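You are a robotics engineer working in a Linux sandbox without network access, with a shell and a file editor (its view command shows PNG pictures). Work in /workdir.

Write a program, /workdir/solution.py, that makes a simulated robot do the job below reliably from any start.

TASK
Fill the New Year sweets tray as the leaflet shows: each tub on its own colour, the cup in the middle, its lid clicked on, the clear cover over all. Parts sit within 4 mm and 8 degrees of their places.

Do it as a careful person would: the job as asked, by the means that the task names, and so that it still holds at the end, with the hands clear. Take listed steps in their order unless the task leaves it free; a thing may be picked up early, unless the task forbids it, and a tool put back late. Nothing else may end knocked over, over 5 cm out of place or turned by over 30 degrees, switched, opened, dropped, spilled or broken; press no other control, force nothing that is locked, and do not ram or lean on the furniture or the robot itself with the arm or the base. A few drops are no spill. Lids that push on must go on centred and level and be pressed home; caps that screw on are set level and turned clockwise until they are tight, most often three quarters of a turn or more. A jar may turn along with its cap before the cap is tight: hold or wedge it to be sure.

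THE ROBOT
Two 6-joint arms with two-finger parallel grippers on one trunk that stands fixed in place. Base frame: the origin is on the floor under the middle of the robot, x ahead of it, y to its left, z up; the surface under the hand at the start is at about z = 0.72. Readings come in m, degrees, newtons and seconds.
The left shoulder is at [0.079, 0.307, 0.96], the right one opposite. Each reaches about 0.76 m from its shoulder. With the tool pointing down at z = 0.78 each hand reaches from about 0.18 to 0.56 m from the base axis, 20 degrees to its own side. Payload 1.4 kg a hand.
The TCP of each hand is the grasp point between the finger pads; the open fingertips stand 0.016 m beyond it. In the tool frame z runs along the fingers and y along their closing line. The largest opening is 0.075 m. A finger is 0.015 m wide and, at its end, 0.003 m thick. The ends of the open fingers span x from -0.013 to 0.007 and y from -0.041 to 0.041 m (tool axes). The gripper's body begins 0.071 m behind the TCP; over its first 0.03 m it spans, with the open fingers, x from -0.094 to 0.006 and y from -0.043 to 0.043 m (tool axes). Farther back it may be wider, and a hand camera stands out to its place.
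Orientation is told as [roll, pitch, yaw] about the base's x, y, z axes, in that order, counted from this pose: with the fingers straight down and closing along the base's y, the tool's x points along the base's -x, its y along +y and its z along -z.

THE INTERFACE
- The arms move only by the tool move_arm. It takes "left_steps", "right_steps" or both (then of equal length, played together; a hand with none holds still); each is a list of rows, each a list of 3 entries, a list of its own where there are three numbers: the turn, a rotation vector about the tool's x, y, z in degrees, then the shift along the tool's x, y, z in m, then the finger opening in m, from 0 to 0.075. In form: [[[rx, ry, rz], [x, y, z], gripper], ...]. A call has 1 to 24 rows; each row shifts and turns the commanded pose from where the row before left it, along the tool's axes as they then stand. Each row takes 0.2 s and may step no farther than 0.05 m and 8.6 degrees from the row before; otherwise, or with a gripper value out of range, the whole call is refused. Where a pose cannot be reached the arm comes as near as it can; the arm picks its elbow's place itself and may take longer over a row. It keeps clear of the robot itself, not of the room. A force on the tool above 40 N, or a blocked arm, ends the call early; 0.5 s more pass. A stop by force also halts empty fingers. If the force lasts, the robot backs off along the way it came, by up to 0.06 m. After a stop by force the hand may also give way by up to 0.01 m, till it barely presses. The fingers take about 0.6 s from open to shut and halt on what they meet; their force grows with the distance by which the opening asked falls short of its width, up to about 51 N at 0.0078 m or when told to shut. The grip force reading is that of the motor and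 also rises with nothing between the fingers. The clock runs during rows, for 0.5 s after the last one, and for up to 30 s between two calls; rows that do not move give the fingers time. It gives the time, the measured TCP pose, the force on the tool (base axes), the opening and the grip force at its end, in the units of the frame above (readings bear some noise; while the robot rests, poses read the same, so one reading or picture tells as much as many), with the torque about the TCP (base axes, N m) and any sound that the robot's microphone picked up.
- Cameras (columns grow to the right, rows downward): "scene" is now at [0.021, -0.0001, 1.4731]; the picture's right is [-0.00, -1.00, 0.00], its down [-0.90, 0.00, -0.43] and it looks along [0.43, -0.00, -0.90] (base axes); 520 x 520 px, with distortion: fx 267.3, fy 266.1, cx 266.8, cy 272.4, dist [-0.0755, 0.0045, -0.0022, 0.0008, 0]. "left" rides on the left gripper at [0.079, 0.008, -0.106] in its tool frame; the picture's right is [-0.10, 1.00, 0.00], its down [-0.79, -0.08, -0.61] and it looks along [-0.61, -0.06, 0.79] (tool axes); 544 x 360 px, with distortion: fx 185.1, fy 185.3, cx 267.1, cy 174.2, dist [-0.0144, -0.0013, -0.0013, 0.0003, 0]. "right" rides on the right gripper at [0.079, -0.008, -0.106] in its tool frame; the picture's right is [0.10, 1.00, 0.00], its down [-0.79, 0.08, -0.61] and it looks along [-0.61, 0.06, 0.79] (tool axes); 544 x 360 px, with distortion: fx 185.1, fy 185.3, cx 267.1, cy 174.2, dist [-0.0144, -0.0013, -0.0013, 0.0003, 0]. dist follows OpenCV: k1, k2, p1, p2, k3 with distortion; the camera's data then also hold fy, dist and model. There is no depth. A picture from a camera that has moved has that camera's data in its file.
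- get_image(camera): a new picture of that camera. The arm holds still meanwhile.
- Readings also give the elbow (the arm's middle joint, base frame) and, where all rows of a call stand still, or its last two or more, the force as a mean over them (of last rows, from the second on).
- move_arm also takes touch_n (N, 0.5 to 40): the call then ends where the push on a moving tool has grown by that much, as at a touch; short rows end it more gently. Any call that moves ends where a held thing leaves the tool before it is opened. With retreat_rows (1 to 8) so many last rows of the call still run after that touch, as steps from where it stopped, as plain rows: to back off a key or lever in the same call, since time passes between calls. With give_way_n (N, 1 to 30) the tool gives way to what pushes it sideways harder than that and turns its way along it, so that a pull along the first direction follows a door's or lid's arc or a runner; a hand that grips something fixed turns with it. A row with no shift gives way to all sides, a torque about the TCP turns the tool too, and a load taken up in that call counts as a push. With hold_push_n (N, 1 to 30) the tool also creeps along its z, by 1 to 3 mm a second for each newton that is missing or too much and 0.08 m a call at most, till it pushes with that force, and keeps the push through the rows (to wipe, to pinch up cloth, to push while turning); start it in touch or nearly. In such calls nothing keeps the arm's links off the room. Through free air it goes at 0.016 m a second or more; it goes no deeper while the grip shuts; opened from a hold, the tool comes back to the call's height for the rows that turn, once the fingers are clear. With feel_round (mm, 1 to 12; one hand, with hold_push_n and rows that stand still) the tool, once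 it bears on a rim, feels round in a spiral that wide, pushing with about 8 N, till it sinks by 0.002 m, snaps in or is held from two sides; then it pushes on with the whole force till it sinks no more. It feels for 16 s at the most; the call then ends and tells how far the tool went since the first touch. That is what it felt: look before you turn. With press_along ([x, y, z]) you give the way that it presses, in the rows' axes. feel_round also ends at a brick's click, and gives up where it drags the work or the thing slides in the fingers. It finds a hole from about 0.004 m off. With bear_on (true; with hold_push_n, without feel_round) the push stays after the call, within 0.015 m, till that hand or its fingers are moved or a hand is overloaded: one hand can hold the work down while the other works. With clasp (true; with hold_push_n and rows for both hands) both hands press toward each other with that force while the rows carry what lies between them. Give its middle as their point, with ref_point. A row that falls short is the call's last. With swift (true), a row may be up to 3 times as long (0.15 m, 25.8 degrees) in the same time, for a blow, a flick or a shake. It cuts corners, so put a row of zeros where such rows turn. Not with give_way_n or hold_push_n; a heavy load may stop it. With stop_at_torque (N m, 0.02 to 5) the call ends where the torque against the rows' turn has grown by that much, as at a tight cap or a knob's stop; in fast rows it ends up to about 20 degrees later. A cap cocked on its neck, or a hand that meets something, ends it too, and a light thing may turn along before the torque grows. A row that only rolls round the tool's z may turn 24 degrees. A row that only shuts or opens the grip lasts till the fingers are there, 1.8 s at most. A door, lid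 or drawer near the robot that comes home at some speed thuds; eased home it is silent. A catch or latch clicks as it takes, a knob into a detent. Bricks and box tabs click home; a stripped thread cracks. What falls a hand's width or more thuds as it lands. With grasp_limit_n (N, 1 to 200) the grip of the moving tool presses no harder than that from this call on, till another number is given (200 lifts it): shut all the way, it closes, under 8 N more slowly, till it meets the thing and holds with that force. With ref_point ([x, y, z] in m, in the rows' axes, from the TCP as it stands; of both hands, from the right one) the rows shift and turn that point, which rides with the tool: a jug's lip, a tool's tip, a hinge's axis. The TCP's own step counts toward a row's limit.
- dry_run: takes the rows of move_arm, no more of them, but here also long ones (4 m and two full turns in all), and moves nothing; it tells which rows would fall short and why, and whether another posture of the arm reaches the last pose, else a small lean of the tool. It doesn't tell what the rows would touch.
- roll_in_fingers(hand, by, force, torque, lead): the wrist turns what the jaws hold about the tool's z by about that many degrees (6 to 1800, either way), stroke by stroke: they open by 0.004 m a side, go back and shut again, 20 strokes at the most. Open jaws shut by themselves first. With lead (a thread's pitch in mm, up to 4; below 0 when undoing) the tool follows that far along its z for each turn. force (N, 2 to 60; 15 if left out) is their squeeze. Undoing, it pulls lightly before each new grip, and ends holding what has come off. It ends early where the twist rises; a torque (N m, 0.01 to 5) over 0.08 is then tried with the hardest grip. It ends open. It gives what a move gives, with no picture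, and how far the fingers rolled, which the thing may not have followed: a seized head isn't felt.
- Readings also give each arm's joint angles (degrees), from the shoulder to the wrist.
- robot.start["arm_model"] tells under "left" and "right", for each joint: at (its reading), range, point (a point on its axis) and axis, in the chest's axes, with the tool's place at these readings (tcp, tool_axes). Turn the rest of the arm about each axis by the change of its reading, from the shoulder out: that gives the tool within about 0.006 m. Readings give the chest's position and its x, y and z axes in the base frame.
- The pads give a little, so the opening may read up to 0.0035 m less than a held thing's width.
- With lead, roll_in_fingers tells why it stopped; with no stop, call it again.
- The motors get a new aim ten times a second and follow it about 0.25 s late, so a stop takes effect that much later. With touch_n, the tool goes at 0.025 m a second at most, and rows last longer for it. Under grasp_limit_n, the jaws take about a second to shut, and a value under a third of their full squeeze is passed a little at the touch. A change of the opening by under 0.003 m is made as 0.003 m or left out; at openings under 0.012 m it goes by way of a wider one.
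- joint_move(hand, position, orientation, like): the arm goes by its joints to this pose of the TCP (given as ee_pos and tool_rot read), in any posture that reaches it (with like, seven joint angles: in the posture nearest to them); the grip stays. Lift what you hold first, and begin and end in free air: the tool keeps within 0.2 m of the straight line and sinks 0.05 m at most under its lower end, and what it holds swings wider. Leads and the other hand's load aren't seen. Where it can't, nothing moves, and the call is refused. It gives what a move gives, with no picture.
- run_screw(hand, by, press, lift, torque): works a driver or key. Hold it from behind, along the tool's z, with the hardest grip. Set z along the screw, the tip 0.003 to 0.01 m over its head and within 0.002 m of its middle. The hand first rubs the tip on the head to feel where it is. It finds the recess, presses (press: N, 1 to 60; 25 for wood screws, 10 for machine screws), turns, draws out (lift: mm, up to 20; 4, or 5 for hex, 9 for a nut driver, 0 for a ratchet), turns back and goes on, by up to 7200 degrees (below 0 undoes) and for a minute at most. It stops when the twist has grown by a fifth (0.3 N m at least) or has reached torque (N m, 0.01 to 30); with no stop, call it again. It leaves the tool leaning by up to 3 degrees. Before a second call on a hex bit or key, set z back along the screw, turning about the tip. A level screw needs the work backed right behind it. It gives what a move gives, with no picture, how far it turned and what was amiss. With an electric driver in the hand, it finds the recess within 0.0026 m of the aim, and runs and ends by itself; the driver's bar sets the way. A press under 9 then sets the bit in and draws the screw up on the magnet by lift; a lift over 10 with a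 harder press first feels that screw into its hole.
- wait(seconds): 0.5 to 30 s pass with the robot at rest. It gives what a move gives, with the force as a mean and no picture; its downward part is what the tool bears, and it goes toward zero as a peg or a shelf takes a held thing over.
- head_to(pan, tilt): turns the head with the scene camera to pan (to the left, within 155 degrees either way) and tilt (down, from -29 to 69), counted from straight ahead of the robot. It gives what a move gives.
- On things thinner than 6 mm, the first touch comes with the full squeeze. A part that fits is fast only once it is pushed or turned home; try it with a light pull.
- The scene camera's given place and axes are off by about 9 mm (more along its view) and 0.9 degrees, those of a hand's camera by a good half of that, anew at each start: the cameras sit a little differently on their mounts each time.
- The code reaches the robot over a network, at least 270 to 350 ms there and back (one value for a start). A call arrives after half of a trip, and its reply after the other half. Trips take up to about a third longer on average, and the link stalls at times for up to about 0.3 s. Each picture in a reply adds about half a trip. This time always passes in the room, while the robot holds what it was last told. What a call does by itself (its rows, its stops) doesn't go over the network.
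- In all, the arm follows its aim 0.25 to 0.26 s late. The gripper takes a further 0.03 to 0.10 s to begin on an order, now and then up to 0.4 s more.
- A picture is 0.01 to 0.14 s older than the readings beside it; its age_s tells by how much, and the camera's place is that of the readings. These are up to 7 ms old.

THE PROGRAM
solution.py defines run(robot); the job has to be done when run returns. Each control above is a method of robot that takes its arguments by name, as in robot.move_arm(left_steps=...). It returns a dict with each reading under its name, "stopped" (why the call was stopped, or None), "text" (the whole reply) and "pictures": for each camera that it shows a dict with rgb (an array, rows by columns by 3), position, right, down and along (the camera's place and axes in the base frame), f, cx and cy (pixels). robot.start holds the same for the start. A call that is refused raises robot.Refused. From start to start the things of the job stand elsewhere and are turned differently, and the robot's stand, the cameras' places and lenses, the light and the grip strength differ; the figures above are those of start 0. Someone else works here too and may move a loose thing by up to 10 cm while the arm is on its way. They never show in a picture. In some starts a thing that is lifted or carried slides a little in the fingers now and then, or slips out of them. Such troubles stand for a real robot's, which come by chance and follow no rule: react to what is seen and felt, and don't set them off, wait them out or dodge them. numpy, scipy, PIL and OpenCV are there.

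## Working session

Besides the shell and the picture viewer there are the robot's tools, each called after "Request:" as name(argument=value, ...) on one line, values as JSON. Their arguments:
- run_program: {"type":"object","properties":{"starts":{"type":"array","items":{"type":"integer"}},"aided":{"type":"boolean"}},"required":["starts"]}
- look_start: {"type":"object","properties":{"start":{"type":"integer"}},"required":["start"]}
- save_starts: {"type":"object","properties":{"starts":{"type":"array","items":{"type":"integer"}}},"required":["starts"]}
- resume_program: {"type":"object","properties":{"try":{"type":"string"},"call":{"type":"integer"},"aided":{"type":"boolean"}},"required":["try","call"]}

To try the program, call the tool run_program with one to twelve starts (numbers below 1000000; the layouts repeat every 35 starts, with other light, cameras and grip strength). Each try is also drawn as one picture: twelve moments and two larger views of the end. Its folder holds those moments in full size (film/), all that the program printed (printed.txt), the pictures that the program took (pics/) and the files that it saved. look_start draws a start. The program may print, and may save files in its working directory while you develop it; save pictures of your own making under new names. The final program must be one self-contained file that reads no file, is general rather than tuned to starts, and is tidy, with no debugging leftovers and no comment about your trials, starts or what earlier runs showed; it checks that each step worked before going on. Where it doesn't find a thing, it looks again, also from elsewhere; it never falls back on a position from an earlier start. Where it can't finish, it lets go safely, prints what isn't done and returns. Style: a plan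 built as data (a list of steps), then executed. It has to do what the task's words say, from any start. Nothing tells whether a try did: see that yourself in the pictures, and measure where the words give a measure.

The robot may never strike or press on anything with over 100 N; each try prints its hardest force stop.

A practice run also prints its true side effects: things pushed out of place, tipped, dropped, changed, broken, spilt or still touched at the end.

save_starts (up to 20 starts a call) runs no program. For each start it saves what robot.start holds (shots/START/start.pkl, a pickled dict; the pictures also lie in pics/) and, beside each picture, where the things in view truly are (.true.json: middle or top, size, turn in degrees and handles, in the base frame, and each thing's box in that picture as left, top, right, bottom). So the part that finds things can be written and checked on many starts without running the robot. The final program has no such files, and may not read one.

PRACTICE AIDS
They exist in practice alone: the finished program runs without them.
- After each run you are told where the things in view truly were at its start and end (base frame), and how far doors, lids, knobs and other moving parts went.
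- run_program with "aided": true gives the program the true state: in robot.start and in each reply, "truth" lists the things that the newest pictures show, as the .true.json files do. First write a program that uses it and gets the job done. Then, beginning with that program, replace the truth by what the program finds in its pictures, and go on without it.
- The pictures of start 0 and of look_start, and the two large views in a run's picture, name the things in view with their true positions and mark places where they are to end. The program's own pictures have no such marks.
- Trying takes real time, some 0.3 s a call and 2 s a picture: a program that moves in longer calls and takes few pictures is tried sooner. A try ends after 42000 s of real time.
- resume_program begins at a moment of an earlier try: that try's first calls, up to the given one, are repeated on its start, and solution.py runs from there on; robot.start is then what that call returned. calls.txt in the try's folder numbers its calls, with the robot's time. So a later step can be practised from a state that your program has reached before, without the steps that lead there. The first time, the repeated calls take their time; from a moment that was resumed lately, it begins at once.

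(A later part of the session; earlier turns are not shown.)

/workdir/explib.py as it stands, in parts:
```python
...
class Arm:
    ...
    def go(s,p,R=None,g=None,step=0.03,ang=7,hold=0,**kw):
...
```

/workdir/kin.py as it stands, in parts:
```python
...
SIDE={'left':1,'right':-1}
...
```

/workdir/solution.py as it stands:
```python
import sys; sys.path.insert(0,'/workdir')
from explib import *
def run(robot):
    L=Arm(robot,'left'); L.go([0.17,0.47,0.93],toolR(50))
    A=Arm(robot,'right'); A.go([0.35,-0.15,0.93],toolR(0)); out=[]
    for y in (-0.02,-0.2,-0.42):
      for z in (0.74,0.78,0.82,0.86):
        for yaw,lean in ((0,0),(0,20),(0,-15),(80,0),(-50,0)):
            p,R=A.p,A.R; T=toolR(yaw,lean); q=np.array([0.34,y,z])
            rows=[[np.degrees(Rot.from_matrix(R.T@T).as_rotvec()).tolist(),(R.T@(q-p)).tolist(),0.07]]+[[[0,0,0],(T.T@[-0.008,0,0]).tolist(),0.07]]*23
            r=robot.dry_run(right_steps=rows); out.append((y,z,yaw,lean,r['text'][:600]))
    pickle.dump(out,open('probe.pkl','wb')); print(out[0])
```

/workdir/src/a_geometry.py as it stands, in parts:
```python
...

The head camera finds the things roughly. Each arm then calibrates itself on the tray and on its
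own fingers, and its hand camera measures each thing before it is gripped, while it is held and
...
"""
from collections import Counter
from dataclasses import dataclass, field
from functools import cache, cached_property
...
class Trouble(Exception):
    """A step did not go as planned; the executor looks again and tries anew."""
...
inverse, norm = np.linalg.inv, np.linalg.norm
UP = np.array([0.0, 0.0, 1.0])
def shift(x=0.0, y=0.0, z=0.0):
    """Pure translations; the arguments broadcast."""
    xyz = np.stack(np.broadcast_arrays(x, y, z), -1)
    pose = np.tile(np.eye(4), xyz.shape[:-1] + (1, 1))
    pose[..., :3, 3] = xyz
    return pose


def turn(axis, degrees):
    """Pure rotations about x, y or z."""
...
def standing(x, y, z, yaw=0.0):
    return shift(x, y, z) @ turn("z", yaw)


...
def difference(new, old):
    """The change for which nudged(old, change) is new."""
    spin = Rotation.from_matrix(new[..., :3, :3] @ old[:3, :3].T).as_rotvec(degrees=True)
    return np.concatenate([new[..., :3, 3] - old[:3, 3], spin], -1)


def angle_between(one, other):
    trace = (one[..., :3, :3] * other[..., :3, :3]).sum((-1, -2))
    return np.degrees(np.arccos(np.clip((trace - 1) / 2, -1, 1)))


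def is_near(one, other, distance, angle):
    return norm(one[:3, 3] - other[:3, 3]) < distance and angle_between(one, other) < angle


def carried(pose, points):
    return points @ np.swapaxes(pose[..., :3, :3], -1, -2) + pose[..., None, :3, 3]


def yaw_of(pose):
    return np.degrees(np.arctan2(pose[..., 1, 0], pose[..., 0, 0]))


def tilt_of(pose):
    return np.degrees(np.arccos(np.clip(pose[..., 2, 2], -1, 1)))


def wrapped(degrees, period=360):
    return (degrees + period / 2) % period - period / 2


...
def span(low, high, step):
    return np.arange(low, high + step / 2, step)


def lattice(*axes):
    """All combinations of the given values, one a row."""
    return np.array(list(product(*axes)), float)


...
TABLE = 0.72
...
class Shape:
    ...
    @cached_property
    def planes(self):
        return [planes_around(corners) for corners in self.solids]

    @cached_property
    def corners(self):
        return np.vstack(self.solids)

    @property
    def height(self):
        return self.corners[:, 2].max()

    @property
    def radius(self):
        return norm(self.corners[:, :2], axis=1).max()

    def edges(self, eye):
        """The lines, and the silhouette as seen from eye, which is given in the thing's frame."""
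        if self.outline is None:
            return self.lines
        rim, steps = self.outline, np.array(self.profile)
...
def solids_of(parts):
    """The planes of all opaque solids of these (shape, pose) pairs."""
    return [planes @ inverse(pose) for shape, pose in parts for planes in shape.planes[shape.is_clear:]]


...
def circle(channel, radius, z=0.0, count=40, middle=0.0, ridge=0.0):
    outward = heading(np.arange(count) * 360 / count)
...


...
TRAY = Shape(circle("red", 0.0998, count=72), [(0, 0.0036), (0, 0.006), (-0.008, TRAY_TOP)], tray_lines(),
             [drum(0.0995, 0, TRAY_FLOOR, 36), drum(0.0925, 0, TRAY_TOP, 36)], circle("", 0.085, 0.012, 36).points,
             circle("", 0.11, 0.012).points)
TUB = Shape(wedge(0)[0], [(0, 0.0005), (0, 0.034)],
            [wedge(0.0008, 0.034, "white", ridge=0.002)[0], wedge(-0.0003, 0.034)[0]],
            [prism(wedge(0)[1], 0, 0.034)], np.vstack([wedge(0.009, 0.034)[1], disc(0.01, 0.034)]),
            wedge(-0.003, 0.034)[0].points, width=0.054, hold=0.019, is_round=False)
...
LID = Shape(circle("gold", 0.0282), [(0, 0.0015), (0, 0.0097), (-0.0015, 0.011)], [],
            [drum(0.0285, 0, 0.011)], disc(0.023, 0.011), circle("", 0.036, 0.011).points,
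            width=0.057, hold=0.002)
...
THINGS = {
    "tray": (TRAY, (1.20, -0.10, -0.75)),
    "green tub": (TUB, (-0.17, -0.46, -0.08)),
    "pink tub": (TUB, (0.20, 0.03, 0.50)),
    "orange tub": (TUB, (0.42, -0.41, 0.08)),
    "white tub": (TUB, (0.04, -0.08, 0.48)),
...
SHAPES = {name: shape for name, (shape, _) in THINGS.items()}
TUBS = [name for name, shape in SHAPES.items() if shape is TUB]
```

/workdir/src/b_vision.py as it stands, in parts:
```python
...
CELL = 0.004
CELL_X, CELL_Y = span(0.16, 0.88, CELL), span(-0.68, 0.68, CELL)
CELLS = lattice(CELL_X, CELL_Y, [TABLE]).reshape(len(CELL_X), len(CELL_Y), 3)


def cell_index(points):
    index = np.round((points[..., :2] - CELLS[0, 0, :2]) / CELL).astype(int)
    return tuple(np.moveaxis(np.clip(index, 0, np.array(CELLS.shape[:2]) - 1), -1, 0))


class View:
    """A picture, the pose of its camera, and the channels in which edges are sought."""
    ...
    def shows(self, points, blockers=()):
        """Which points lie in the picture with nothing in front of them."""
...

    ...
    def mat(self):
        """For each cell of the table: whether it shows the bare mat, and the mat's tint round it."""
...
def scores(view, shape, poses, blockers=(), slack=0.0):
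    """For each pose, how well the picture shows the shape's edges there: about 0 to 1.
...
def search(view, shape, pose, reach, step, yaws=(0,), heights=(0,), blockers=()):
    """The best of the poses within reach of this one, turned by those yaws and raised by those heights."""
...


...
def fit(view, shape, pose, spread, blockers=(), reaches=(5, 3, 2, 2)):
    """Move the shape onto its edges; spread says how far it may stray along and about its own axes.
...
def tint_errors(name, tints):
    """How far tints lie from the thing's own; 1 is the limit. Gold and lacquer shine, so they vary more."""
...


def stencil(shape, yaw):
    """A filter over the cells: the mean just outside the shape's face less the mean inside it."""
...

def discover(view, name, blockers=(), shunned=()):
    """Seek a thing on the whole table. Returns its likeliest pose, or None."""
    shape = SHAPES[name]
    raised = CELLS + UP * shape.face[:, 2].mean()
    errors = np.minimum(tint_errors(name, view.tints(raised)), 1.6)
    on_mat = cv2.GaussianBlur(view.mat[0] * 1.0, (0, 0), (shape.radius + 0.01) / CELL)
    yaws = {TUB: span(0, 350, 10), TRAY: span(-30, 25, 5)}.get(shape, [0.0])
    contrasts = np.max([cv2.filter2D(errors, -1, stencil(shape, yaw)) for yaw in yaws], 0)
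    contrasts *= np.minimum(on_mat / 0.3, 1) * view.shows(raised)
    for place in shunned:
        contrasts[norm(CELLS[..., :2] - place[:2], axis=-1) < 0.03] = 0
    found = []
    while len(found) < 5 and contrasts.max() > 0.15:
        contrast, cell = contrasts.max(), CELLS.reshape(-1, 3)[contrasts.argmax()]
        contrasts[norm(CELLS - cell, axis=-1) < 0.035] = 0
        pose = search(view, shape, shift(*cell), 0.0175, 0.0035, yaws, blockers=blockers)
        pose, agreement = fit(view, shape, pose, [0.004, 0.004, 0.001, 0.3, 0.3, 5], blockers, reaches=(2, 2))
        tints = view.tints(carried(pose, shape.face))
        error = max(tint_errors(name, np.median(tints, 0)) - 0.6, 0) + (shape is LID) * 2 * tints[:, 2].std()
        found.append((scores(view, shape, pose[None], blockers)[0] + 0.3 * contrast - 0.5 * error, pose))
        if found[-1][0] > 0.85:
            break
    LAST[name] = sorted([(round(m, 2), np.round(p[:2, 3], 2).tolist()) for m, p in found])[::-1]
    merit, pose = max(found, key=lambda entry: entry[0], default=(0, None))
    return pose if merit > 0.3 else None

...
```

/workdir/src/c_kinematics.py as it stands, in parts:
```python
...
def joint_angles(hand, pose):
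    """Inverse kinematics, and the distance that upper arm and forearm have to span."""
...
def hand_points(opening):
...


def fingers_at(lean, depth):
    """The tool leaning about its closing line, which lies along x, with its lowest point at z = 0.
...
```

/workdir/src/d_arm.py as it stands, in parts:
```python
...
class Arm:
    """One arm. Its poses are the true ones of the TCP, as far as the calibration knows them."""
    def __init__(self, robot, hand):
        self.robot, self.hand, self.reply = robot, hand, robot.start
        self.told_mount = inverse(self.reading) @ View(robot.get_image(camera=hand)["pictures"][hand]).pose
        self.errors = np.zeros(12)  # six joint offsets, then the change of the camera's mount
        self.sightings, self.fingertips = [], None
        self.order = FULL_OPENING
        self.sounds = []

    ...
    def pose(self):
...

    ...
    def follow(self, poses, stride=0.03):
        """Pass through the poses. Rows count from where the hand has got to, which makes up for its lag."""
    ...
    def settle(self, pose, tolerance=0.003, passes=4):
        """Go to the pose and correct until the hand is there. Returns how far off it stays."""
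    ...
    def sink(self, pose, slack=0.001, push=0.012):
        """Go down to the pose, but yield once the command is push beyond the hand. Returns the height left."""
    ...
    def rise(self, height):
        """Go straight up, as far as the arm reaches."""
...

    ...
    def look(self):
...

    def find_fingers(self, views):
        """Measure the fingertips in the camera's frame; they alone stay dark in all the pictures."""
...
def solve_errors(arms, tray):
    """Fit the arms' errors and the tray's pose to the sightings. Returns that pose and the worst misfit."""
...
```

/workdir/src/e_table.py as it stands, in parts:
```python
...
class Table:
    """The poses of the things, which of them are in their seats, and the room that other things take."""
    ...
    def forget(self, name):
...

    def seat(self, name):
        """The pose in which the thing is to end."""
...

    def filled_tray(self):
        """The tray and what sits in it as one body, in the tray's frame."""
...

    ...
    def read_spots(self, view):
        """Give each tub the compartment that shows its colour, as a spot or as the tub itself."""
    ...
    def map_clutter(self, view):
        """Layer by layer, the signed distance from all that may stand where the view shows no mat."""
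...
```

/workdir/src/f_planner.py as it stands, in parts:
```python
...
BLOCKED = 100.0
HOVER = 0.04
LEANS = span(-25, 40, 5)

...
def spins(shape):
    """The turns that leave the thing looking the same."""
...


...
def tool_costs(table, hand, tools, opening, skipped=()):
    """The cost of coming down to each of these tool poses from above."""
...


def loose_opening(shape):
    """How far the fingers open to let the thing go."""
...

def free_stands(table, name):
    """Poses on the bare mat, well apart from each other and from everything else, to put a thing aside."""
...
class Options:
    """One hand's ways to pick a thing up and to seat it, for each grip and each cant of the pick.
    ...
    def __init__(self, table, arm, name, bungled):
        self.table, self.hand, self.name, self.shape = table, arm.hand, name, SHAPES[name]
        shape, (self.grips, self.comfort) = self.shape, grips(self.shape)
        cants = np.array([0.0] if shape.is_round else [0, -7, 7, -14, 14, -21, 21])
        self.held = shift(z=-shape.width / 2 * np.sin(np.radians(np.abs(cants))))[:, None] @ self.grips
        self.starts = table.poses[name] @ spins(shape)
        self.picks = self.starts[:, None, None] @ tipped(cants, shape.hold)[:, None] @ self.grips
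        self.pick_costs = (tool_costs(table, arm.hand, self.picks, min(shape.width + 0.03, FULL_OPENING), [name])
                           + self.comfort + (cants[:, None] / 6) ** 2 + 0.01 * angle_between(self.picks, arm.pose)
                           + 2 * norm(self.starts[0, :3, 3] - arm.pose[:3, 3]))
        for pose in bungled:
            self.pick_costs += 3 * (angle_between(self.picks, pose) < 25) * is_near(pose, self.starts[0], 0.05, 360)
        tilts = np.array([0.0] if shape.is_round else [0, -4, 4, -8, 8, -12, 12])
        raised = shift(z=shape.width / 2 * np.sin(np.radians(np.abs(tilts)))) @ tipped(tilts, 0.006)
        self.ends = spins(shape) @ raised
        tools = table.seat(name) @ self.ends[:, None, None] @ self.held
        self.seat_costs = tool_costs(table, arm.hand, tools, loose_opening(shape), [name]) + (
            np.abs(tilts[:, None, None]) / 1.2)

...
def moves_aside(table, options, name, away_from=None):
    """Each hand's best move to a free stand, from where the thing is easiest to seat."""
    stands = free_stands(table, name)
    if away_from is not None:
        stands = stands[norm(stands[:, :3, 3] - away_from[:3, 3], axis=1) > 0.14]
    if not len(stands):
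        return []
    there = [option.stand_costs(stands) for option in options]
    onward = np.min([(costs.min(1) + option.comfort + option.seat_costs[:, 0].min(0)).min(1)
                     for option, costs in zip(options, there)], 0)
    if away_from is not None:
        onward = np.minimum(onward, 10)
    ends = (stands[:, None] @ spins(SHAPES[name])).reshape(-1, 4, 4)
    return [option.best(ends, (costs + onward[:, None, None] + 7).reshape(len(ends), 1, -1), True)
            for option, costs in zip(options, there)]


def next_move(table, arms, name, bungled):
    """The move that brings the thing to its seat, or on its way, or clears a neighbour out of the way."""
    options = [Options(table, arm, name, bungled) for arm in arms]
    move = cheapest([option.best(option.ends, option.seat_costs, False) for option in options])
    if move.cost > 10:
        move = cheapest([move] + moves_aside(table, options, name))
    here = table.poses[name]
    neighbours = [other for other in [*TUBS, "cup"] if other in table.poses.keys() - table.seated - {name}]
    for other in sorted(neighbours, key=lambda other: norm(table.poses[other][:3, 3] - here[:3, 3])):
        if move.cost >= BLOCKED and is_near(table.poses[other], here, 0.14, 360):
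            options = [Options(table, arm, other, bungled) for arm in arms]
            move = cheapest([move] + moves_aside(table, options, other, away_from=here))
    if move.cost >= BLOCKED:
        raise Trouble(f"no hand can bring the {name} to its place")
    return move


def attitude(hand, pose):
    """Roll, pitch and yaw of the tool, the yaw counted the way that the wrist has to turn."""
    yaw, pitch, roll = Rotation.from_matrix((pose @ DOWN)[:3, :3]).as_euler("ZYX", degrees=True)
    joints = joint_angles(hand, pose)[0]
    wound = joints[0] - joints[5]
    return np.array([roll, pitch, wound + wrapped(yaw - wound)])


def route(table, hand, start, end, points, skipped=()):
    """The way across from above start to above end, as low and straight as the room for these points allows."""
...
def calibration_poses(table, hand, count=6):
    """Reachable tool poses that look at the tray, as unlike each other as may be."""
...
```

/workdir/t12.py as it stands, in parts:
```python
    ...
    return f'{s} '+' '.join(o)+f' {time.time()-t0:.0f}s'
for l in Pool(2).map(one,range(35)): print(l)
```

```bash
cd /workdir && python - <<'E'
s=open('src/f_planner.py').read()
s=s.replace("LEANS = span(-25, 40, 5)","LEANS = span(-25, 50, 5)")
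s=s.replace("[0, -7, 7, -14, 14, -21, 21]","[0, -7, 7, -14, 14, -20, 20, -25, 25]")
i=s.index('    here = table.poses[name]\n'); j=s.index('            options = [Options(table, arm, other')
s=s[:i]+'''    here = table.poses[name]
    apart = {other: norm(pose[:3, 3] - here[:3, 3]) - SHAPES[other].radius for other, pose in table.poses.items()
             if other not in {name, "tray", *table.seated}}
    for other in sorted(apart, key=apart.get):
        if move.cost >= BLOCKED and apart[other] < 0.1:
'''+s[j:]
s=s.replace("norm(stands[:, :3, 3] - away_from[:3, 3], axis=1) > 0.14]","norm(stands[:, :3, 3] - away_from[:3, 3], axis=1) > SHAPES[name].radius + 0.17]")
open('src/f_planner.py','w').write(s)
E
sed -i 's/lean=np.degrees(np.arctan2(g\[0,2\].*c=np/lean=np.degrees(np.arctan2(-g[2,0],-g[2,2])); c=np/; s/map(one,range(35))/map(one,[int(a) for a in sys.argv[1:]] or range(35))/' t12.py
OMP_NUM_THREADS=1 timeout 550 python t12.py 8 9 13 16 23 5 2;  OMP_NUM_THREADS=1 python t13.py | tail -4
```

```text
8 gr*:r5(24) gr:l40t12(18) pi:r35(3) or*:r5(8) or:r20(3) wh:r10c7(4) br:r15c-7(7) ye:r30c-7(11) cu:r25(4) co*:l20(9) li:l45(7) co:r25(2) 2s
9 gr*:r-10(11) gr:l35(5) pi:r25(3) or*:r5(8) or:r10(3) wh:r10(1) br:r5c14(19) ye*:r30c7(20) ye:r20(1) cu:r25(4) co*:l5(8) li:l40(6) co:r15(2) 2s
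13 gr*:r15c7(23) gr:l40t8(14) pi*:r5(10) pi:r35(4) or:r20(2) wh:r10(1) br*:r10(8) br:r15(1) ye*:r35c14(23) ye:l35(4) cu:r25(4) li:r25(3) co:l40(4) 2s
16 gr*:r-15c7(13) gr:l35(4) pi*:r10(21) pi:r50t4(14) or:r45(5) wh*:r5(8) wh:l10(3) br*:r35c-25(36) br:l10(3) ye*:r0c25(31) ye:l15(3) cu:l25(4) li:l25(14) co:l20(2) 2s
23 gr*:r5(10) gr:l35(5) pi:r20(3) or:r10(1) wh:r10(2) br:r10(1) ye:r20c-14(21) cu:r25(5) co*:l5(8) li:l40(6) co:r15(2) 1s
5 gr*:r10(12) gr:l35(5) pi:r25(2) or*:r10(9) or:r10(3) wh:r10(2) br:r25c14(18) ye:r20c-14(16) cu:r25(4) li:l35(9) co:l30(3) 2s
2 gr:l30(4) pi:l5t8(10) or*:r-10(9) or:l15(2) wh*:r5(8) wh:l10(3) br*:r35c-7(13) br:l10(3) ye*:r20c14(15) ye:l10(3) cu:l25(4) li:l25(11) co:l5(1) 2s
pink tub left 5.075281703887155 inf 0.0 0.390426937770042 0.513274003432146
pink tub right 2.4849196321707243 7.436825735205176 0.0 0.31660722467169194 0.49206327074739925
brown tub left 146.88267556291802 0.06249999999999711 3.463841322708701 0.5054725377041478 0.39265747038550775
brown tub right 28.5079089690616 0.23235151172714197 2.2917816399046864 0.5016524946608149 0.4462695828584609
```

```bash
cd /workdir && python - <<'E'
s=open('src/b_vision.py').read()
i=s.index('def discover(')
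s=s[:i]+'''def merit(view, name, pose, blockers=()):
    """How well the picture shows the thing at this pose, by its edges and its colour: above 0.5 if it is there."""
    shape = SHAPES[name]
    tints = view.tints(carried(pose, shape.face))
    error = max(tint_errors(name, np.median(tints, 0)) - 0.6, 0) + (shape is LID) * 2 * tints[:, 2].std()
    return scores(view, shape, pose[None], blockers)[0] - 0.5 * error


def discover(view, name, blockers=(), shunned=()):
    """Seek a thing on the whole table. Returns its likeliest pose, or None."""
    shape = SHAPES[name]
    raised = CELLS + UP * shape.face[:, 2].mean()
    errors = np.minimum(tint_errors(name, view.tints(raised)), 1.6)
    on_mat = cv2.GaussianBlur(view.mat[0] * 1.0, (0, 0), (shape.radius + 0.01) / CELL)
    yaws = {TUB: span(0, 350, 10), TRAY: span(-30, 25, 5)}.get(shape, [0.0])
    contrasts = np.max([cv2.filter2D(errors, -1, stencil(shape, yaw)) for yaw in yaws], 0)
    contrasts *= np.minimum(on_mat / 0.3, 1) * view.shows(raised)
    for place in shunned:
        contrasts[norm(CELLS[..., :2] - place[:2], axis=-1) < 0.03] = 0
    best, found = 0.5, None
    for _ in range(5):
        contrast, cell = contrasts.max(), CELLS.reshape(-1, 3)[contrasts.argmax()]
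        if contrast < 0.15 or best > 0.85:
            break
        contrasts[norm(CELLS - cell, axis=-1) < 0.035] = 0
        pose = search(view, shape, shift(*cell), 0.0175, 0.0035, yaws, blockers=blockers)
        pose, _ = fit(view, shape, pose, UPRIGHT, blockers, reaches=(3, 2, 2))
        worth = merit(view, name, pose, blockers) + 0.3 * contrast
        if worth > best:
            best, found = worth, pose
    return found
'''
s=s.replace('''CELLS = lattice(CELL_X, CELL_Y, [TABLE]).reshape(len(CELL_X), len(CELL_Y), 3)
''','''CELLS = lattice(CELL_X, CELL_Y, [TABLE]).reshape(len(CELL_X), len(CELL_Y), 3)

# How far a fit may move a thing that stands level, one that may lie anyhow, and one between the pads.
UPRIGHT = (0.005, 0.005, 0.001, 0.4, 0.4, 5)
ANYHOW = (0.005, 0.005, 0.005, 4, 4, 5)
HELD = (0.001, 0.004, 0.003, 4, 1.5, 2)
''')
open('src/b_vision.py','w').write(s)
s=open('src/a_geometry.py').read()
s=s.replace('circle("", 0.085, 0.012, 36).points','circle("", 0.094, 0.009, 36).points')
s=s.replace("from collections import Counter\n","from collections import Counter, defaultdict\n")
s=s.replace("from dataclasses import dataclass, field","from dataclasses import dataclass, replace")
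s=s.replace('''def yaw_of(pose):''','''def upright(pose, z):
    return standing(*pose[:2, 3], z, yaw_of(pose))


def yaw_of(pose):''')
open('src/a_geometry.py','w').write(s)
s=open('src/f_planner.py').read()
s=s.replace('''def attitude(''','''def way_out(table, move, tool):
    """The move that sets a held thing down on the handiest free stand."""
    ends = (free_stands(table, move.name)[:, None] @ spins(SHAPES[move.name])).reshape(-1, 4, 4)
    ends = np.concatenate([ends, move.start[None]])
    tools = ends @ move.grip
    costs = (tool_costs(table, move.hand, tools, FULL_OPENING, [move.name]) + 0.01 * angle_between(tools, tool)
             + 5 * norm(tools[:, :3, 3] - tool[:3, 3], axis=1) + tilt_of(ends))
    return replace(move, end=ends[costs.argmin()], aside=True)


def press_pose(table, arms):
    """The arm and the pose in which its shut fingertips touch the middle of the lid."""
    top = shift(*table.poses["lid"][:3, 3]) @ shift(z=LID.height)
    tools = top @ spins(LID)[:, None] @ np.array([fingers_at(lean, 0.002) for lean in LEANS])
    costs = np.array([tool_costs(table, arm.hand, tools, 0.0, ["lid"]) + (LEANS / 15) ** 2
                      + 0.01 * angle_between(tools, arm.pose) + 2 * norm(top[:3, 3] - arm.pose[:3, 3])
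                      for arm in arms])
    if costs.min() >= BLOCKED:
        raise Trouble("no hand reaches the lid")
    which, spin, lean = np.unravel_index(costs.argmin(), costs.shape)
    return arms[which], tools[spin, lean]


def attitude(''')
open('src/f_planner.py','w').write(s)
E
cat > src/g_job.py <<'E'


# ---------------------------------------------------------------- the job

GATE = 0.015


class Job:
    """The steps of the plan, and the skills of which they are made."""

    def __init__(self, robot):
        self.robot = robot
        self.arms = {hand: Arm(robot, hand) for hand in SIDE}
        self.table = Table()
        self.head_error = shift()
        self.is_calibrated = self.has_clicked = False
        self.held = None  # the move under way, from the grip to the release
        self.bungled = []  # tool poses at which a grip has failed
        self.shunned = defaultdict(list)  # places at which a closer look has not shown the thing
        robot.head_to(pan=0, tilt=62)

    def is_done(self, action, name):
        return {"calibrate": self.is_calibrated, "place": name in self.table.seated,
                "click": self.has_clicked and name in self.table.seated}[action]

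    # getting about

    def travel(self, arm, pose):
        """Up if need be, across and down to the pose, with the other arm out of the way."""
        for other in self.arms.values():
            if other is not arm and pose is not arm.home:
                self.park(other)
        points = hand_points(max(arm.opening, 0))
        if self.held and self.held.hand == arm.hand:
            points = np.vstack([points, carried(inverse(self.held.grip), SHAPES[self.held.name].corners)])
        way = route(self.table, arm.hand, arm.pose, pose, points)
        arm.settle(way[0], 0.004)
        arm.follow(way[1:])
        arm.settle(way[-1], 0.004)
        if arm.settle(pose, 0.002) > 0.02:
            raise Trouble(f"the {arm.hand} hand does not get where it should")

    def park(self, arm):
        if not is_near(arm.pose, arm.home, 0.05, 15):
            self.travel(arm, arm.home)

    # looking from the head

    def overview(self):
        view = View(self.robot.get_image(camera="scene")["pictures"]["scene"])
        view.pose = view.pose @ self.head_error
        return view

    def survey(self):
        """With the arms parked, check where everything is."""
        for arm in self.arms.values():
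            self.park(arm)
        table, view = self.table, self.overview()
        self.track_tray(view)
        for name in list(THINGS)[1:] if self.is_calibrated else []:
            if name not in table.poses or not self.is_still_there(view, name):
                table.forget(name)
                pose = discover(view, name, table.blockers("tray"), self.shunned[name])
                if pose is not None:
                    table.put(name, pose)
        table.map_clutter(view)

    def track_tray(self, view):
        table = self.table
        if "tray" in table.poses:
            tray, blockers = table.filled_tray(), table.blockers("tray", *table.seated)
            pose = search(view, tray, table.poses["tray"], 0.006, 0.002, blockers=blockers)
            if scores(view, tray, pose[None], blockers)[0] > 0.4:
                return
        pose = discover(view, "tray")
        table.put("tray", self.seek("tray") if pose is None else pose)
        table.read_spots(view)
        table.poses.update({name: table.seat(name) for name in THINGS if name in table.seated})

    def is_still_there(self, view, name):
        table, shape = self.table, SHAPES[name]
        if name in table.seated:
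            face = carried(table.poses[name], shape.face)
            covered = "cover" in table.seated - {name} or not view.shows(face, table.blockers(name)).any()
            return covered or tint_errors(name, np.median(view.tints(face), 0)) < 1.5
        blockers = table.blockers(name, "tray")
        return merit(view, name, search(view, shape, table.poses[name], 0.01, 0.002, blockers=blockers), blockers) > 0.45

    def seek(self, name):
        """Look for a thing that the head does not see, with the hands from several places."""
        for sideways, arm in product((0.08, 0.36), self.arms.values()):
            self.travel(arm, shift(0.3, sideways * SIDE[arm.hand], 0.92) @ DOWN)
            pose = discover(arm.look(), name, self.table.blockers(name, "tray"), self.shunned[name])
            if pose is not None:
                return pose
        self.shunned[name].clear()
        raise Trouble(f"the {name} is nowhere to be seen")

    # looking from a hand

    def measure(self, view, name, thorough=False):
        """Refine the pose of a thing that the view shows. Returns whether it has been found."""
        table, shape, guess = self.table, SHAPES[name], self.table.poses[name]
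        on_tray = norm((guess - table.poses["tray"])[:2, 3]) < TRAY.radius + 0.02
        blockers = table.blockers(name, *["tray"] * int(on_tray))
        searches = [(0.012, 0.002, (-8, 0, 8)), (0.04, 0.005, span(0, 350, 10))]
        for reach, step, yaws in searches[:1 + thorough]:
            pose = search(view, shape, guess if on_tray else upright(guess, TABLE), reach, step,
                          [0] if shape.is_round else yaws, (0, 0.004, 0.008) if on_tray else [0], blockers)
            pose, agreement = fit(view, shape, pose, ANYHOW if on_tray else UPRIGHT, blockers)
            if agreement > 0.55:
                table.put(name, pose)
                return True
        return False

    def measure_tray(self, view, blockers=()):
        table = self.table
        tray, blockers = table.filled_tray(), [*blockers, *table.blockers("tray", *table.seated)]
        pose = search(view, tray, upright(table.poses["tray"], TABLE), 0.012, 0.002, (-3, 0, 3), blockers=blockers)
        pose, agreement = fit(view, tray, pose, (0.005, 0.005, 0.002, 0.5, 0.5, 3), blockers)
        if agreement < 0.45:
            raise Trouble("the tray is not where it was")
        table.put("tray", pose)

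    def measure_grip(self, view):
        """See how the thing sits between the pads. Returns its pose."""
        shape = SHAPES[self.held.name]
        guesses = (view.tool @ inverse(self.held.grip) @ shift(z=shape.hold) @ turn("x", span(-15, 15, 5))[:, None]
                   @ shift(*lattice([0], span(-0.01, 0.01, 0.002), span(-0.012, 0.008, 0.002) - shape.hold).T))
        guesses = guesses.reshape(-1, 4, 4)
        pose, agreement = fit(view, shape, guesses[scores(view, shape, guesses, slack=1).argmax()], HELD)
        if agreement < 0.45:
            raise Trouble(f"the {self.held.name} does not sit well in the fingers")
        self.held.grip = inverse(pose) @ view.tool
        return pose

    # the steps

    def calibrate(self, name):
        """Find the errors of both arms and all cameras from views of the empty tray."""
        table, arms, rough = self.table, list(self.arms.values()), self.table.poses[name]
        for arm in arms:
            arm.sightings = []
        for arm in arms:
            views = []
            for tool in calibration_poses(table, arm.hand):
                self.travel(arm, tool)
                views.append(view := arm.look())
                reach, step = (0.024, 0.004) if arm.sightings else (0.06, 0.006)
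                pose = search(view, TRAY, table.poses[name], reach, step, (-5, 0, 5), (-2 * step, 0, 2 * step))
                pose, _ = fit(view, TRAY, pose, (0.01, 0.01, 0.01, 3, 3, 5), reaches=(8, 6, 4))
                pose, agreement = fit(view, TRAY, pose, (0.01, 0.01, 0.01, 3, 3, 5), reaches=(3, 2, 2))
                if agreement > 0.6:
                    arm.sightings.append((joint_angles(arm.hand, view.reading)[0], inverse(view.pose) @ pose))
                    table.poses[name], _ = solve_errors(arms, upright(rough, TABLE))
            if len(arm.sightings) < 4:
                raise Trouble(f"the {arm.hand} camera does not show the tray clearly")
            arm.find_fingers(views)
            table.poses[name], worst = solve_errors(arms, upright(rough, TABLE))
            if worst > 8:
                raise Trouble("the tray has moved during the calibration")
            self.park(arm)
        view = self.overview()
        seen = search(view, TRAY, table.poses[name], 0.048, 0.004, (-2, 2))
        seen, agreement = fit(view, TRAY, seen, (0.01, 0.01, 0.012, 0.7, 0.7, 1.5))
        if agreement < 0.5:
            raise Trouble("the head does not show the tray clearly")
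        self.head_error = self.head_error @ inverse(view.pose) @ table.poses[name] @ inverse(seen) @ view.pose
        self.is_calibrated = True

    def place(self, name):
        """Make the next move that brings the thing to its seat."""
        if name not in self.table.poses:
            self.table.put(name, self.seek(name))
        move = self.aim(name)
        self.pick_up(move)
        self.set_down()
        self.check(move)

    def aim(self, name):
        """Hover over the thing to be moved and look, until the look confirms the plan."""
        table, arms = self.table, self.arms.values()
        move = next_move(table, arms, name, self.bungled)
        for _ in range(4):
            arm, planned = self.arms[move.hand], move
            if arm.order < FULL_OPENING:
                arm.grip(FULL_OPENING)
            self.travel(arm, shift(z=HOVER) @ move.pick)
            view = arm.look()
            if not self.measure(view, move.name, thorough=True):
                self.shunned[move.name].append(table.poses.pop(move.name)[:3, 3])
                raise Trouble(f"the {move.name} is not where it was seen")
            for other in table.poses.keys() - table.seated - {"tray", move.name}:
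                if view.shows(carried(table.poses[other], SHAPES[other].face)).all() and is_near(
                        table.poses[other], move.pick, 0.16, 360):
                    self.measure(view, other)
            move = next_move(table, arms, name, self.bungled)
            if (move.name, move.hand) == (planned.name, planned.hand) and is_near(move.pick, planned.pick, 0.015, 25):
                break
        else:
            raise Trouble(f"the {name} is seen in a new place at each look")
        return move

    def pick_up(self, move):
        arm, shape = self.arms[move.hand], SHAPES[move.name]
        self.bungled.append(move.pick)
        arm.settle(shift(z=HOVER) @ move.pick, 0.002)
        arm.settle(shift(z=shape.height - shape.hold + 0.008) @ move.pick, 0.001)
        if arm.sink(move.pick) > 0.004:
            raise Trouble(f"the fingers do not get down beside the {move.name}")
        arm.settle(move.pick, 0.001, passes=2)
        grip = move.grip @ inverse(move.pick) @ arm.pose
        arm.grip(0, shape.force)
        if abs(arm.opening - shape.width + 0.002) > 0.005:
            arm.grip(FULL_OPENING)
            raise Trouble(f"the grip has missed the {move.name}")
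        self.bungled.pop()
        self.table.forget(move.name)
        self.held = replace(move, grip=grip)
        arm.rise(0.025)

    def set_down(self):
        """Carry the held thing over its end, line it up by eye, lower it and let it go."""
        table, move = self.table, self.held
        arm, shape = self.arms[move.hand], SHAPES[move.name]

        def goal():
            return move.end if move.aside else table.seat(move.name) @ move.end

        highest = max(table.poses[name][2, 3] + SHAPES[name].height for name in ["tray", *table.seated])
        height = 0.03 if move.aside else max(0.03, highest + 0.012 - goal()[2, 3])
        self.travel(arm, shift(z=height) @ goal() @ move.grip)
        for sway in SWAYS:
            view = arm.look()
            seen = self.measure_grip(view)
            if not move.aside:
                self.measure_tray(view, solids_of([(shape, seen)]))
            target = goal() @ shift(*sway) @ move.grip
            if not move.aside and tool_costs(table, arm.hand, target[None], shape.width)[0] >= 10 * BLOCKED:
                raise Trouble(f"the {move.name} cannot be seated as it sits in the fingers")
            arm.settle(shift(z=height) @ target, 0.001)
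            arm.settle(shift(z=GATE + 0.005) @ target, 0.001, passes=2)
            arm.settle(shift(z=GATE) @ target, 0.0005, passes=8)
            if arm.sink(target) < (0.007 if shape is LID and not move.aside else 0.004):
                break
            height = GATE + 0.01
            arm.settle(shift(z=height) @ target)
        else:
            raise Trouble(f"the {move.name} does not go down into its place")
        self.release(arm, goal() if move.aside else table.seat(move.name))

    def release(self, arm, pose):
        name, shape = self.held.name, SHAPES[self.held.name]
        arm.grip(loose_opening(shape))
        self.table.put(name, pose)
        self.held = None
        arm.rise(HOVER)
        arm.grip(FULL_OPENING)

    def check(self, move):
        """Look at the thing that has been let go, and note it as seated if it is."""
        table, name, view = self.table, move.name, self.arms[move.hand].look()
        if not move.aside:
            self.measure_tray(view)
        if not self.measure(view, name):
            raise Trouble(f"the {name} is not where it was set down")
        if not move.aside:
            off = inverse(table.seat(name)) @ table.poses[name]
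            height, tilt = (0.008, 8) if name == "lid" else (0.003, 4)
            if norm(off[:2, 3]) > 0.0035 or off[2, 3] > height or tilt_of(off) > tilt or (
                    name in TUBS and abs(yaw_of(off)) > 6):
                raise Trouble(f"the {name} does not sit right")
            table.seated.add(name)

    def click(self, name):
        """Press the lid home with the shut fingertips."""
        table = self.table
        arm, tool = press_pose(table, list(self.arms.values()))
        arm.grip(0)
        self.travel(arm, shift(z=0.02) @ tool)
        arm.settle(shift(z=0.006) @ tool, 0.001)
        arm.sounds.clear()
        for _ in range(14):
            arm.follow([shift(z=-0.006) @ arm.pose])
            if "snap" in arm.sounds[-1]:
                self.has_clicked = True
                break
        arm.settle(shift(z=HOVER) @ tool, passes=6)
        arm.grip(FULL_OPENING)
        view = arm.look()
        self.measure_tray(view)
        if not self.measure(view, name) or not self.has_clicked:
            raise Trouble("the lid has not clicked on")

    def let_go(self):
        """After trouble: put down what is still held, and lift the hands clear."""
        if self.held:
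            arm, shape = self.arms[self.held.hand], SHAPES[self.held.name]
            if arm.opening > shape.width / 2:
                arm.rise(0.03)
                self.held = way_out(self.table, self.held, arm.pose)
                self.set_down()
            self.held = None
        for arm in self.arms.values():
            if not is_near(arm.pose, arm.home, 0.05, 15):
                arm.rise(HOVER)
                arm.grip(FULL_OPENING)


SWAYS = 0.001 * np.array([(0.3, 0), (1.0, 0), (0.3, 1.2), (0.3, -1.2), (-1.0, 0)])

PLAN = [("calibrate", "tray"),
        *[("place", tub) for tub in TUBS],
        ("place", "cup"),
        ("place", "lid"),
        ("click", "lid"),
        ("place", "cover")]
PATIENCE = 8


def run(robot):
    job, attempts, step = Job(robot), Counter(), PLAN[0]
    while step and attempts[step] < PATIENCE:
        attempts[step] += 1
        try:
            job.let_go()
            job.survey()
            step = next((step for step in PLAN if not job.is_done(*step)), None)
            if step:
                getattr(job, step[0])(step[1])
        except (Trouble, robot.Refused) as trouble:
            print(f"{' '.join(step)}: {trouble}")
    for step in PLAN:
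        if not job.is_done(*step):
            print("not done:", *step)
E
sed -i 's/^    @property\n    def home/X/' src/d_arm.py; python - <<'E'
s=open('/workdir/src/d_arm.py').read()
s=s.replace('''    @property
    def home(self):
        return standing(0.17, 0.47 * SIDE[self.hand], 0.93, 50 * SIDE[self.hand]) @ DOWN

''','')
s=s.replace('''        self.errors = np.zeros(12)''','''        self.home = standing(0.17, 0.47 * SIDE[hand], 0.93, 50 * SIDE[hand]) @ DOWN
        self.errors = np.zeros(12)''')
open('/workdir/src/d_arm.py','w').write(s)
E
cat > devtail.py <<'E'


# ================================================================ DEV TAIL
import pickle as _pk, time as _tm, traceback as _tb, sys as _sys
_NAMES={'pumpkin seed tub':'green tub','coconut ribbon tub':'pink tub','candied kumquat tub':'orange tub','lotus seed tub':'white tub','candied tamarind tub':'brown tub','candied ginger tub':'yellow tub','melon seed cup':'cup','gold cup lid':'lid','clear tray cover':'cover','lacquer sweets tray':'tray'}
_LOG=[]; _TXT=[]; _TRUE={}; _J=[]
def _say(*a): _TXT.append(f'[{len(_LOG)}] '+' '.join(str(x) for x in a))
def _mm(v): return np.round(np.array(v)*1e3,1).tolist()
def _p6(d): return np.round(d*[1e3,1e3,1e3,1,1,1],1).tolist()
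class _Rec:
    def __init__(s,r): s._r=r; s.start=r.start; s.Refused=r.Refused
    def __getattr__(s,n):
        def f(**k):
            r=getattr(s._r,n)(**k); _LOG.append((n,k,dict(r)))
            for t in r.get('truth') or []:
                if t['name'] in _NAMES and n=='get_image': _TRUE[_NAMES[t['name']]]=t
            x={a:b for a,b in r.items() if 'reach' in a or a=='heard' or (a=='stopped' and b)}
            if x: _say('   !!',str(x)[:300])
            return r
        return f
def _vs(name,pose):
    t=_TRUE.get(name)
    if not t: return f'at {_mm(pose[:3,3])} yaw {yaw_of(pose):.0f} tilt {tilt_of(pose):.1f}'
    c=carried(pose,np.array([[0,0,SHAPES[name].height/2]]))[0]
    y=wrapped(yaw_of(pose)-t['yaw']-90*(name=='tray')) if name in TUBS+['tray'] else 0
    return f"err {_mm(c-t['centre'])} yaw {y:.1f} tilt {tilt_of(pose):.1f}/{t.get('tilt')} true {t['centre']} {t['yaw']}"
def _wrap(owner,name,after):
    get=(lambda:globals()[name]) if owner is None else (lambda:getattr(owner,name)); f=get()
    def g(*a,**k):
        r=f(*a,**k); after(r,*a,**k); return r
    if owner is None: globals()[name]=g
    else: setattr(owner,name,g)
_AG=[0]
_wrap(None,'fit',lambda r,*a,**k:_AG.__setitem__(0,round(r[1],2)))
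def _desc(m): return f"{m.name}{'*' if m.aside else ''} {m.hand} lean {np.degrees(np.arctan2(-m.grip[2,0],-m.grip[2,2])):.0f} cant {np.degrees(np.arcsin(m.pick[2,1])):.0f} tilt {tilt_of(m.end):.0f} cost {m.cost:.1f} pick {_mm(m.pick[:3,3])} q {joint_angles(m.hand,m.pick)[0].round().tolist()}"
_wrap(None,'next_move',lambda r,*a:_say('plan',_desc(r)))
_wrap(None,'discover',lambda r,v,n,*a:_say(' discover',n,None if r is None else _vs(n,r)))
_wrap(None,'solve_errors',lambda r,arms,t:_say(' cal ag',_AG[0],'worst',round(r[1],1),_vs('tray',r[0])))
_wrap(Job,'calibrate',lambda r,j,n:[_say('errors',a.hand,a.errors[:6].round(2).tolist(),_p6(a.errors[6:])) for a in j.arms.values()]+[_say('head',_p6(difference(j.head_error,shift())),j.table.directions)])
_wrap(Job,'measure',lambda r,j,v,n,**k:_say(' measure',n,r,_AG[0],_vs(n,j.table.poses[n]),'off '+str(_p6(difference(inverse(j.table.seat(n))@j.table.poses[n],shift()))) if (n!='lid' or 'cup' in j.table.poses) and is_near(j.table.seat(n),j.table.poses[n],0.03,360) else ''))
_wrap(Job,'measure_tray',lambda r,j,*a:_say(' tray',_AG[0],_vs('tray',j.table.poses['tray'])))
def _mg(f):
    def g(j,v):
        g0=j.held.grip; r=f(j,v); _say(' grip',_AG[0],_vs(j.held.name,r),'slid',_p6(difference(g0@inverse(j.held.grip),shift()))); return r
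    return g
Job.measure_grip=_mg(Job.measure_grip)
def _st(f):
    def g(a,pose,tolerance=0.003,passes=4):
        n=len(_LOG); r=f(a,pose,tolerance,passes)
        if tolerance<0.0015 or r>0.008: _say('   settle',tolerance,len(_LOG)-n,_p6(difference(a.pose,pose)))
        return r
    return g
Arm.settle=_st(Arm.settle)
_wrap(Arm,'sink',lambda r,a,p,**k:_say('   sink',_p6(difference(a.pose,p)),a.reply[a.hand+'_contact_force']))
_wrap(Arm,'grip',lambda r,a,o,*f:o==0 and _say('   shut',a.opening,a.reply[a.hand+'_grip_force']))
_wrap(Job,'survey',lambda r,j:(_J.append(j),_say('== survey t',_LOG[-1][2].get('t'),'cpu',round(_tm.process_time()),'seated',len(j.table.seated),'missing',[n for n in THINGS if n not in j.table.poses])))
_print=print
def print(*a): _say('PRINT',*a); _print(*[str(x)[:160] for x in a])
_run=run
def run(robot):
    try: _run(_Rec(robot))
    except Exception: _say(_tb.format_exc()); _print(_tb.format_exc()[-700:])
    finally:
        if hasattr(robot,'replay'): _print('\n'.join(_TXT[-robot.replay:]))
        else:
            open('log.txt','w').write('\n'.join(_TXT)+'\n'); _pk.dump((dict(robot.start),_LOG),open('log.pkl','wb'))
E
cat > build.py <<'E'
import glob,sys
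s=''.join(open(f).read() for f in sorted(glob.glob('/workdir/src/*.py')))
if 'dev' in sys.argv: s+=open('/workdir/devtail.py').read()
open('/workdir/solution.py','w').write(s); compile(s,'solution.py','exec'); print(len(s.split('\n')),'lines')
E
python build.py dev
```

```text
1447 lines
```

Request:
run_program(starts=[1], aided=true)

```text
start 1: the program crashed; ended at 455 s after 297 calls; force stops 0; side effects: none; picture: runs/009_start1/film.png
truly, at the start (base frame, m): lacquer sweets tray middle [0.46, 0.08, 0.729], turned -90.0 degrees; candied kumquat tub middle [0.26, -0.193, 0.737], turned 121.0 degrees; coconut ribbon tub middle [0.251, -0.082, 0.737], turned -57.0 degrees; pumpkin seed tub middle [0.398, -0.084, 0.737], turned -119.0 degrees; candied ginger tub middle [0.565, -0.239, 0.737], turned -179.0 degrees; candied tamarind tub middle [0.5, -0.082, 0.737], turned 14.0 degrees; lotus seed tub middle [0.408, -0.212, 0.737], turned -161.0 degrees; melon seed cup middle [0.306, 0.078, 0.743], turned 34.0 degrees; clear tray cover middle [0.441, 0.328, 0.759], turned -91.0 degrees; gold cup lid middle [0.545, 0.198, 0.725], turned 180.0 degrees; blue phin cup middle [0.44, -0.33, 0.75], turned -90.0 degrees; small coffee glass middle [0.387, -0.41, 0.759], turned -90.0 degrees; gold phin lid middle [0.545, -0.33, 0.737], turned -90.0 degrees; small coffee glass middle [0.475, -0.415, 0.759], turned -90.0 degrees; lantern leaflet middle [0.686, 0.22, 0.853], turned 90.0 degrees
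truly, at the end (base frame, m): lacquer sweets tray middle [0.46, 0.08, 0.729], turned -90.0 degrees; candied kumquat tub middle [0.26, -0.193, 0.737], turned 121.0 degrees; coconut ribbon tub middle [0.309, -0.039, 0.737], turned -41.0 degrees; pumpkin seed tub middle [0.512, 0.11, 0.744], turned 31.0 degrees; candied ginger tub middle [0.565, -0.239, 0.737], turned -179.0 degrees; candied tamarind tub middle [0.5, -0.082, 0.737], turned 14.0 degrees; lotus seed tub middle [0.408, -0.212, 0.737], turned -161.0 degrees; melon seed cup middle [0.266, 0.148, 0.743], turned 32.0 degrees; clear tray cover middle [0.441, 0.328, 0.759], turned -91.0 degrees; gold cup lid middle [0.545, 0.198, 0.725], turned 180.0 degrees; small coffee glass middle [0.387, -0.41, 0.759], turned -90.0 degrees; blue phin cup middle [0.44, -0.33, 0.75], turned -90.0 degrees; small coffee glass middle [0.475, -0.415, 0.759], turned -90.0 degrees; coffee serving board middle [0.415, -0.62, 0.729], turned -90.0 degrees; gold phin lid middle [0.545, -0.33, 0.737], turned -90.0 degrees; small coffee glass middle [0.563, -0.42, 0.759], turned -90.0 degrees
place pink tub: the right hand does not get where it should
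place pink tub: the right hand does not get where it should
place pink tub: the right hand does not get where it should
place pink tub: the right hand does not get where it should
place pink tub: the right hand does not get where it should
place pink tub: the right hand does not get where it should
place pink tub: the right hand does not get where it should
place pink tub: the right hand does not get where it should
not done: place pink tub
not done: place orange tub
not done: place white tub
not done: place brown tub
not done: place yellow tub
not done: place cup
not done: place lid
not done: click lid
not done: place cover
Traceback (most recent call last):
  File "solution.py", line 1444, in run
    if hasattr(robot,'replay'): _print('\n'.join(_TXT[-robot.replay:]))
                                                      ^^^^^^^^^^^^^
TypeError: bad operand type for unary -: 'function'
```

```bash
cd /workdir && sed -i "s/if hasattr(robot,'replay'):/if type(robot).__name__=='Replay':/" devtail.py && python build.py dev; ls runs/009_start1; sed -n 175,215p runs/009_start1/calls.txt | cut -c1-200
```

```text
1447 lines
calls.txt
film
film.png
pics
printed.txt
solution.py
175 295.9 s move_arm
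176 297.5 s move_arm
177 298.6 s move_arm
178 299.7 s move_arm
179 300.9 s move_arm
180 302.3 s move_arm
181 303.6 s move_arm
182 305.1 s move_arm
183 305.6 s get_image
184 307.3 s move_arm
185 308.6 s move_arm
186 314.3 s move_arm
187 315.5 s move_arm
188 316.6 s move_arm
189 317.1 s get_image
190 320.1 s move_arm
191 321.2 s move_arm
192 322.3 s move_arm
193 323.4 s move_arm
194 324.5 s move_arm
195 325.5 s move_arm
196 326.7 s move_arm
197 327.7 s move_arm
198 328.8 s move_arm
199 330.1 s move_arm
200 331.1 s move_arm
201 332.4 s move_arm
202 334.6 s move_arm
203 335.7 s move_arm
204 336.0 s get_image
205 339.1 s move_arm
206 340.1 s move_arm
207 341.2 s move_arm
208 342.3 s move_arm
209 343.4 s move_arm
210 344.4 s move_arm
211 345.5 s move_arm
212 346.6 s move_arm
213 347.7 s move_arm
214 349.0 s move_arm
215 350.0 s move_arm
```

Request:
run_program(starts=[1], aided=true)

```text
start 1: the program ran to its end; ended at 461 s after 300 calls; force stops 0; side effects: none; picture: runs/010_start1/film.png
truly, at the start (base frame, m): lacquer sweets tray middle [0.46, 0.08, 0.729], turned -90.0 degrees; candied kumquat tub middle [0.26, -0.193, 0.737], turned 121.0 degrees; coconut ribbon tub middle [0.251, -0.082, 0.737], turned -57.0 degrees; pumpkin seed tub middle [0.398, -0.084, 0.737], turned -119.0 degrees; candied ginger tub middle [0.565, -0.239, 0.737], turned -179.0 degrees; candied tamarind tub middle [0.5, -0.082, 0.737], turned 14.0 degrees; lotus seed tub middle [0.408, -0.212, 0.737], turned -161.0 degrees; melon seed cup middle [0.306, 0.078, 0.743], turned 34.0 degrees; clear tray cover middle [0.441, 0.328, 0.759], turned -91.0 degrees; gold cup lid middle [0.545, 0.198, 0.725], turned 180.0 degrees; blue phin cup middle [0.44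, -0.33, 0.75], turned -90.0 degrees; small coffee glass middle [0.387, -0.41, 0.759], turned -90.0 degrees; gold phin lid middle [0.545, -0.33, 0.737], turned -90.0 degrees; small coffee glass middle [0.475, -0.415, 0.759], turned -90.0 degrees; lantern leaflet middle [0.686, 0.22, 0.853], turned 90.0 degrees
truly, at the end (base frame, m): lacquer sweets tray middle [0.46, 0.08, 0.729], turned -90.0 degrees; candied kumquat tub middle [0.26, -0.193, 0.737], turned 121.0 degrees; coconut ribbon tub middle [0.324, -0.061, 0.737], turned -42.0 degrees; pumpkin seed tub middle [0.512, 0.111, 0.744], turned 30.0 degrees; candied ginger tub middle [0.565, -0.239, 0.737], turned -179.0 degrees; candied tamarind tub middle [0.5, -0.082, 0.737], turned 14.0 degrees; lotus seed tub middle [0.408, -0.212, 0.737], turned -161.0 degrees; melon seed cup middle [0.306, 0.078, 0.743], turned 34.0 degrees; clear tray cover middle [0.441, 0.328, 0.759], turned -91.0 degrees; gold cup lid middle [0.545, 0.198, 0.725], turned 180.0 degrees; small coffee glass middle [0.387, -0.41, 0.759], turned -90.0 degrees; blue phin cup middle [0.44, -0.33, 0.75], turned -90.0 degrees; small coffee glass middle [0.475, -0.415, 0.759], turned -90.0 degrees; coffee serving board middle [0.415, -0.62, 0.729], turned -90.0 degrees; gold phin lid middle [0.545, -0.33, 0.737], turned -90.0 degrees; small coffee glass middle [0.563, -0.42, 0.759], turned -90.0 degrees
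place pink tub: the right hand does not get where it should
place pink tub: the right hand does not get where it should
place pink tub: the right hand does not get where it should
place pink tub: the right hand does not get where it should
place pink tub: the right hand does not get where it should
place pink tub: the right hand does not get where it should
place pink tub: the right hand does not get where it should
place pink tub: the right hand does not get where it should
not done: place pink tub
not done: place orange tub
not done: place white tub
not done: place brown tub
not done: place yellow tub
not done: place cup
not done: place lid
not done: click lid
not done: place cover
```

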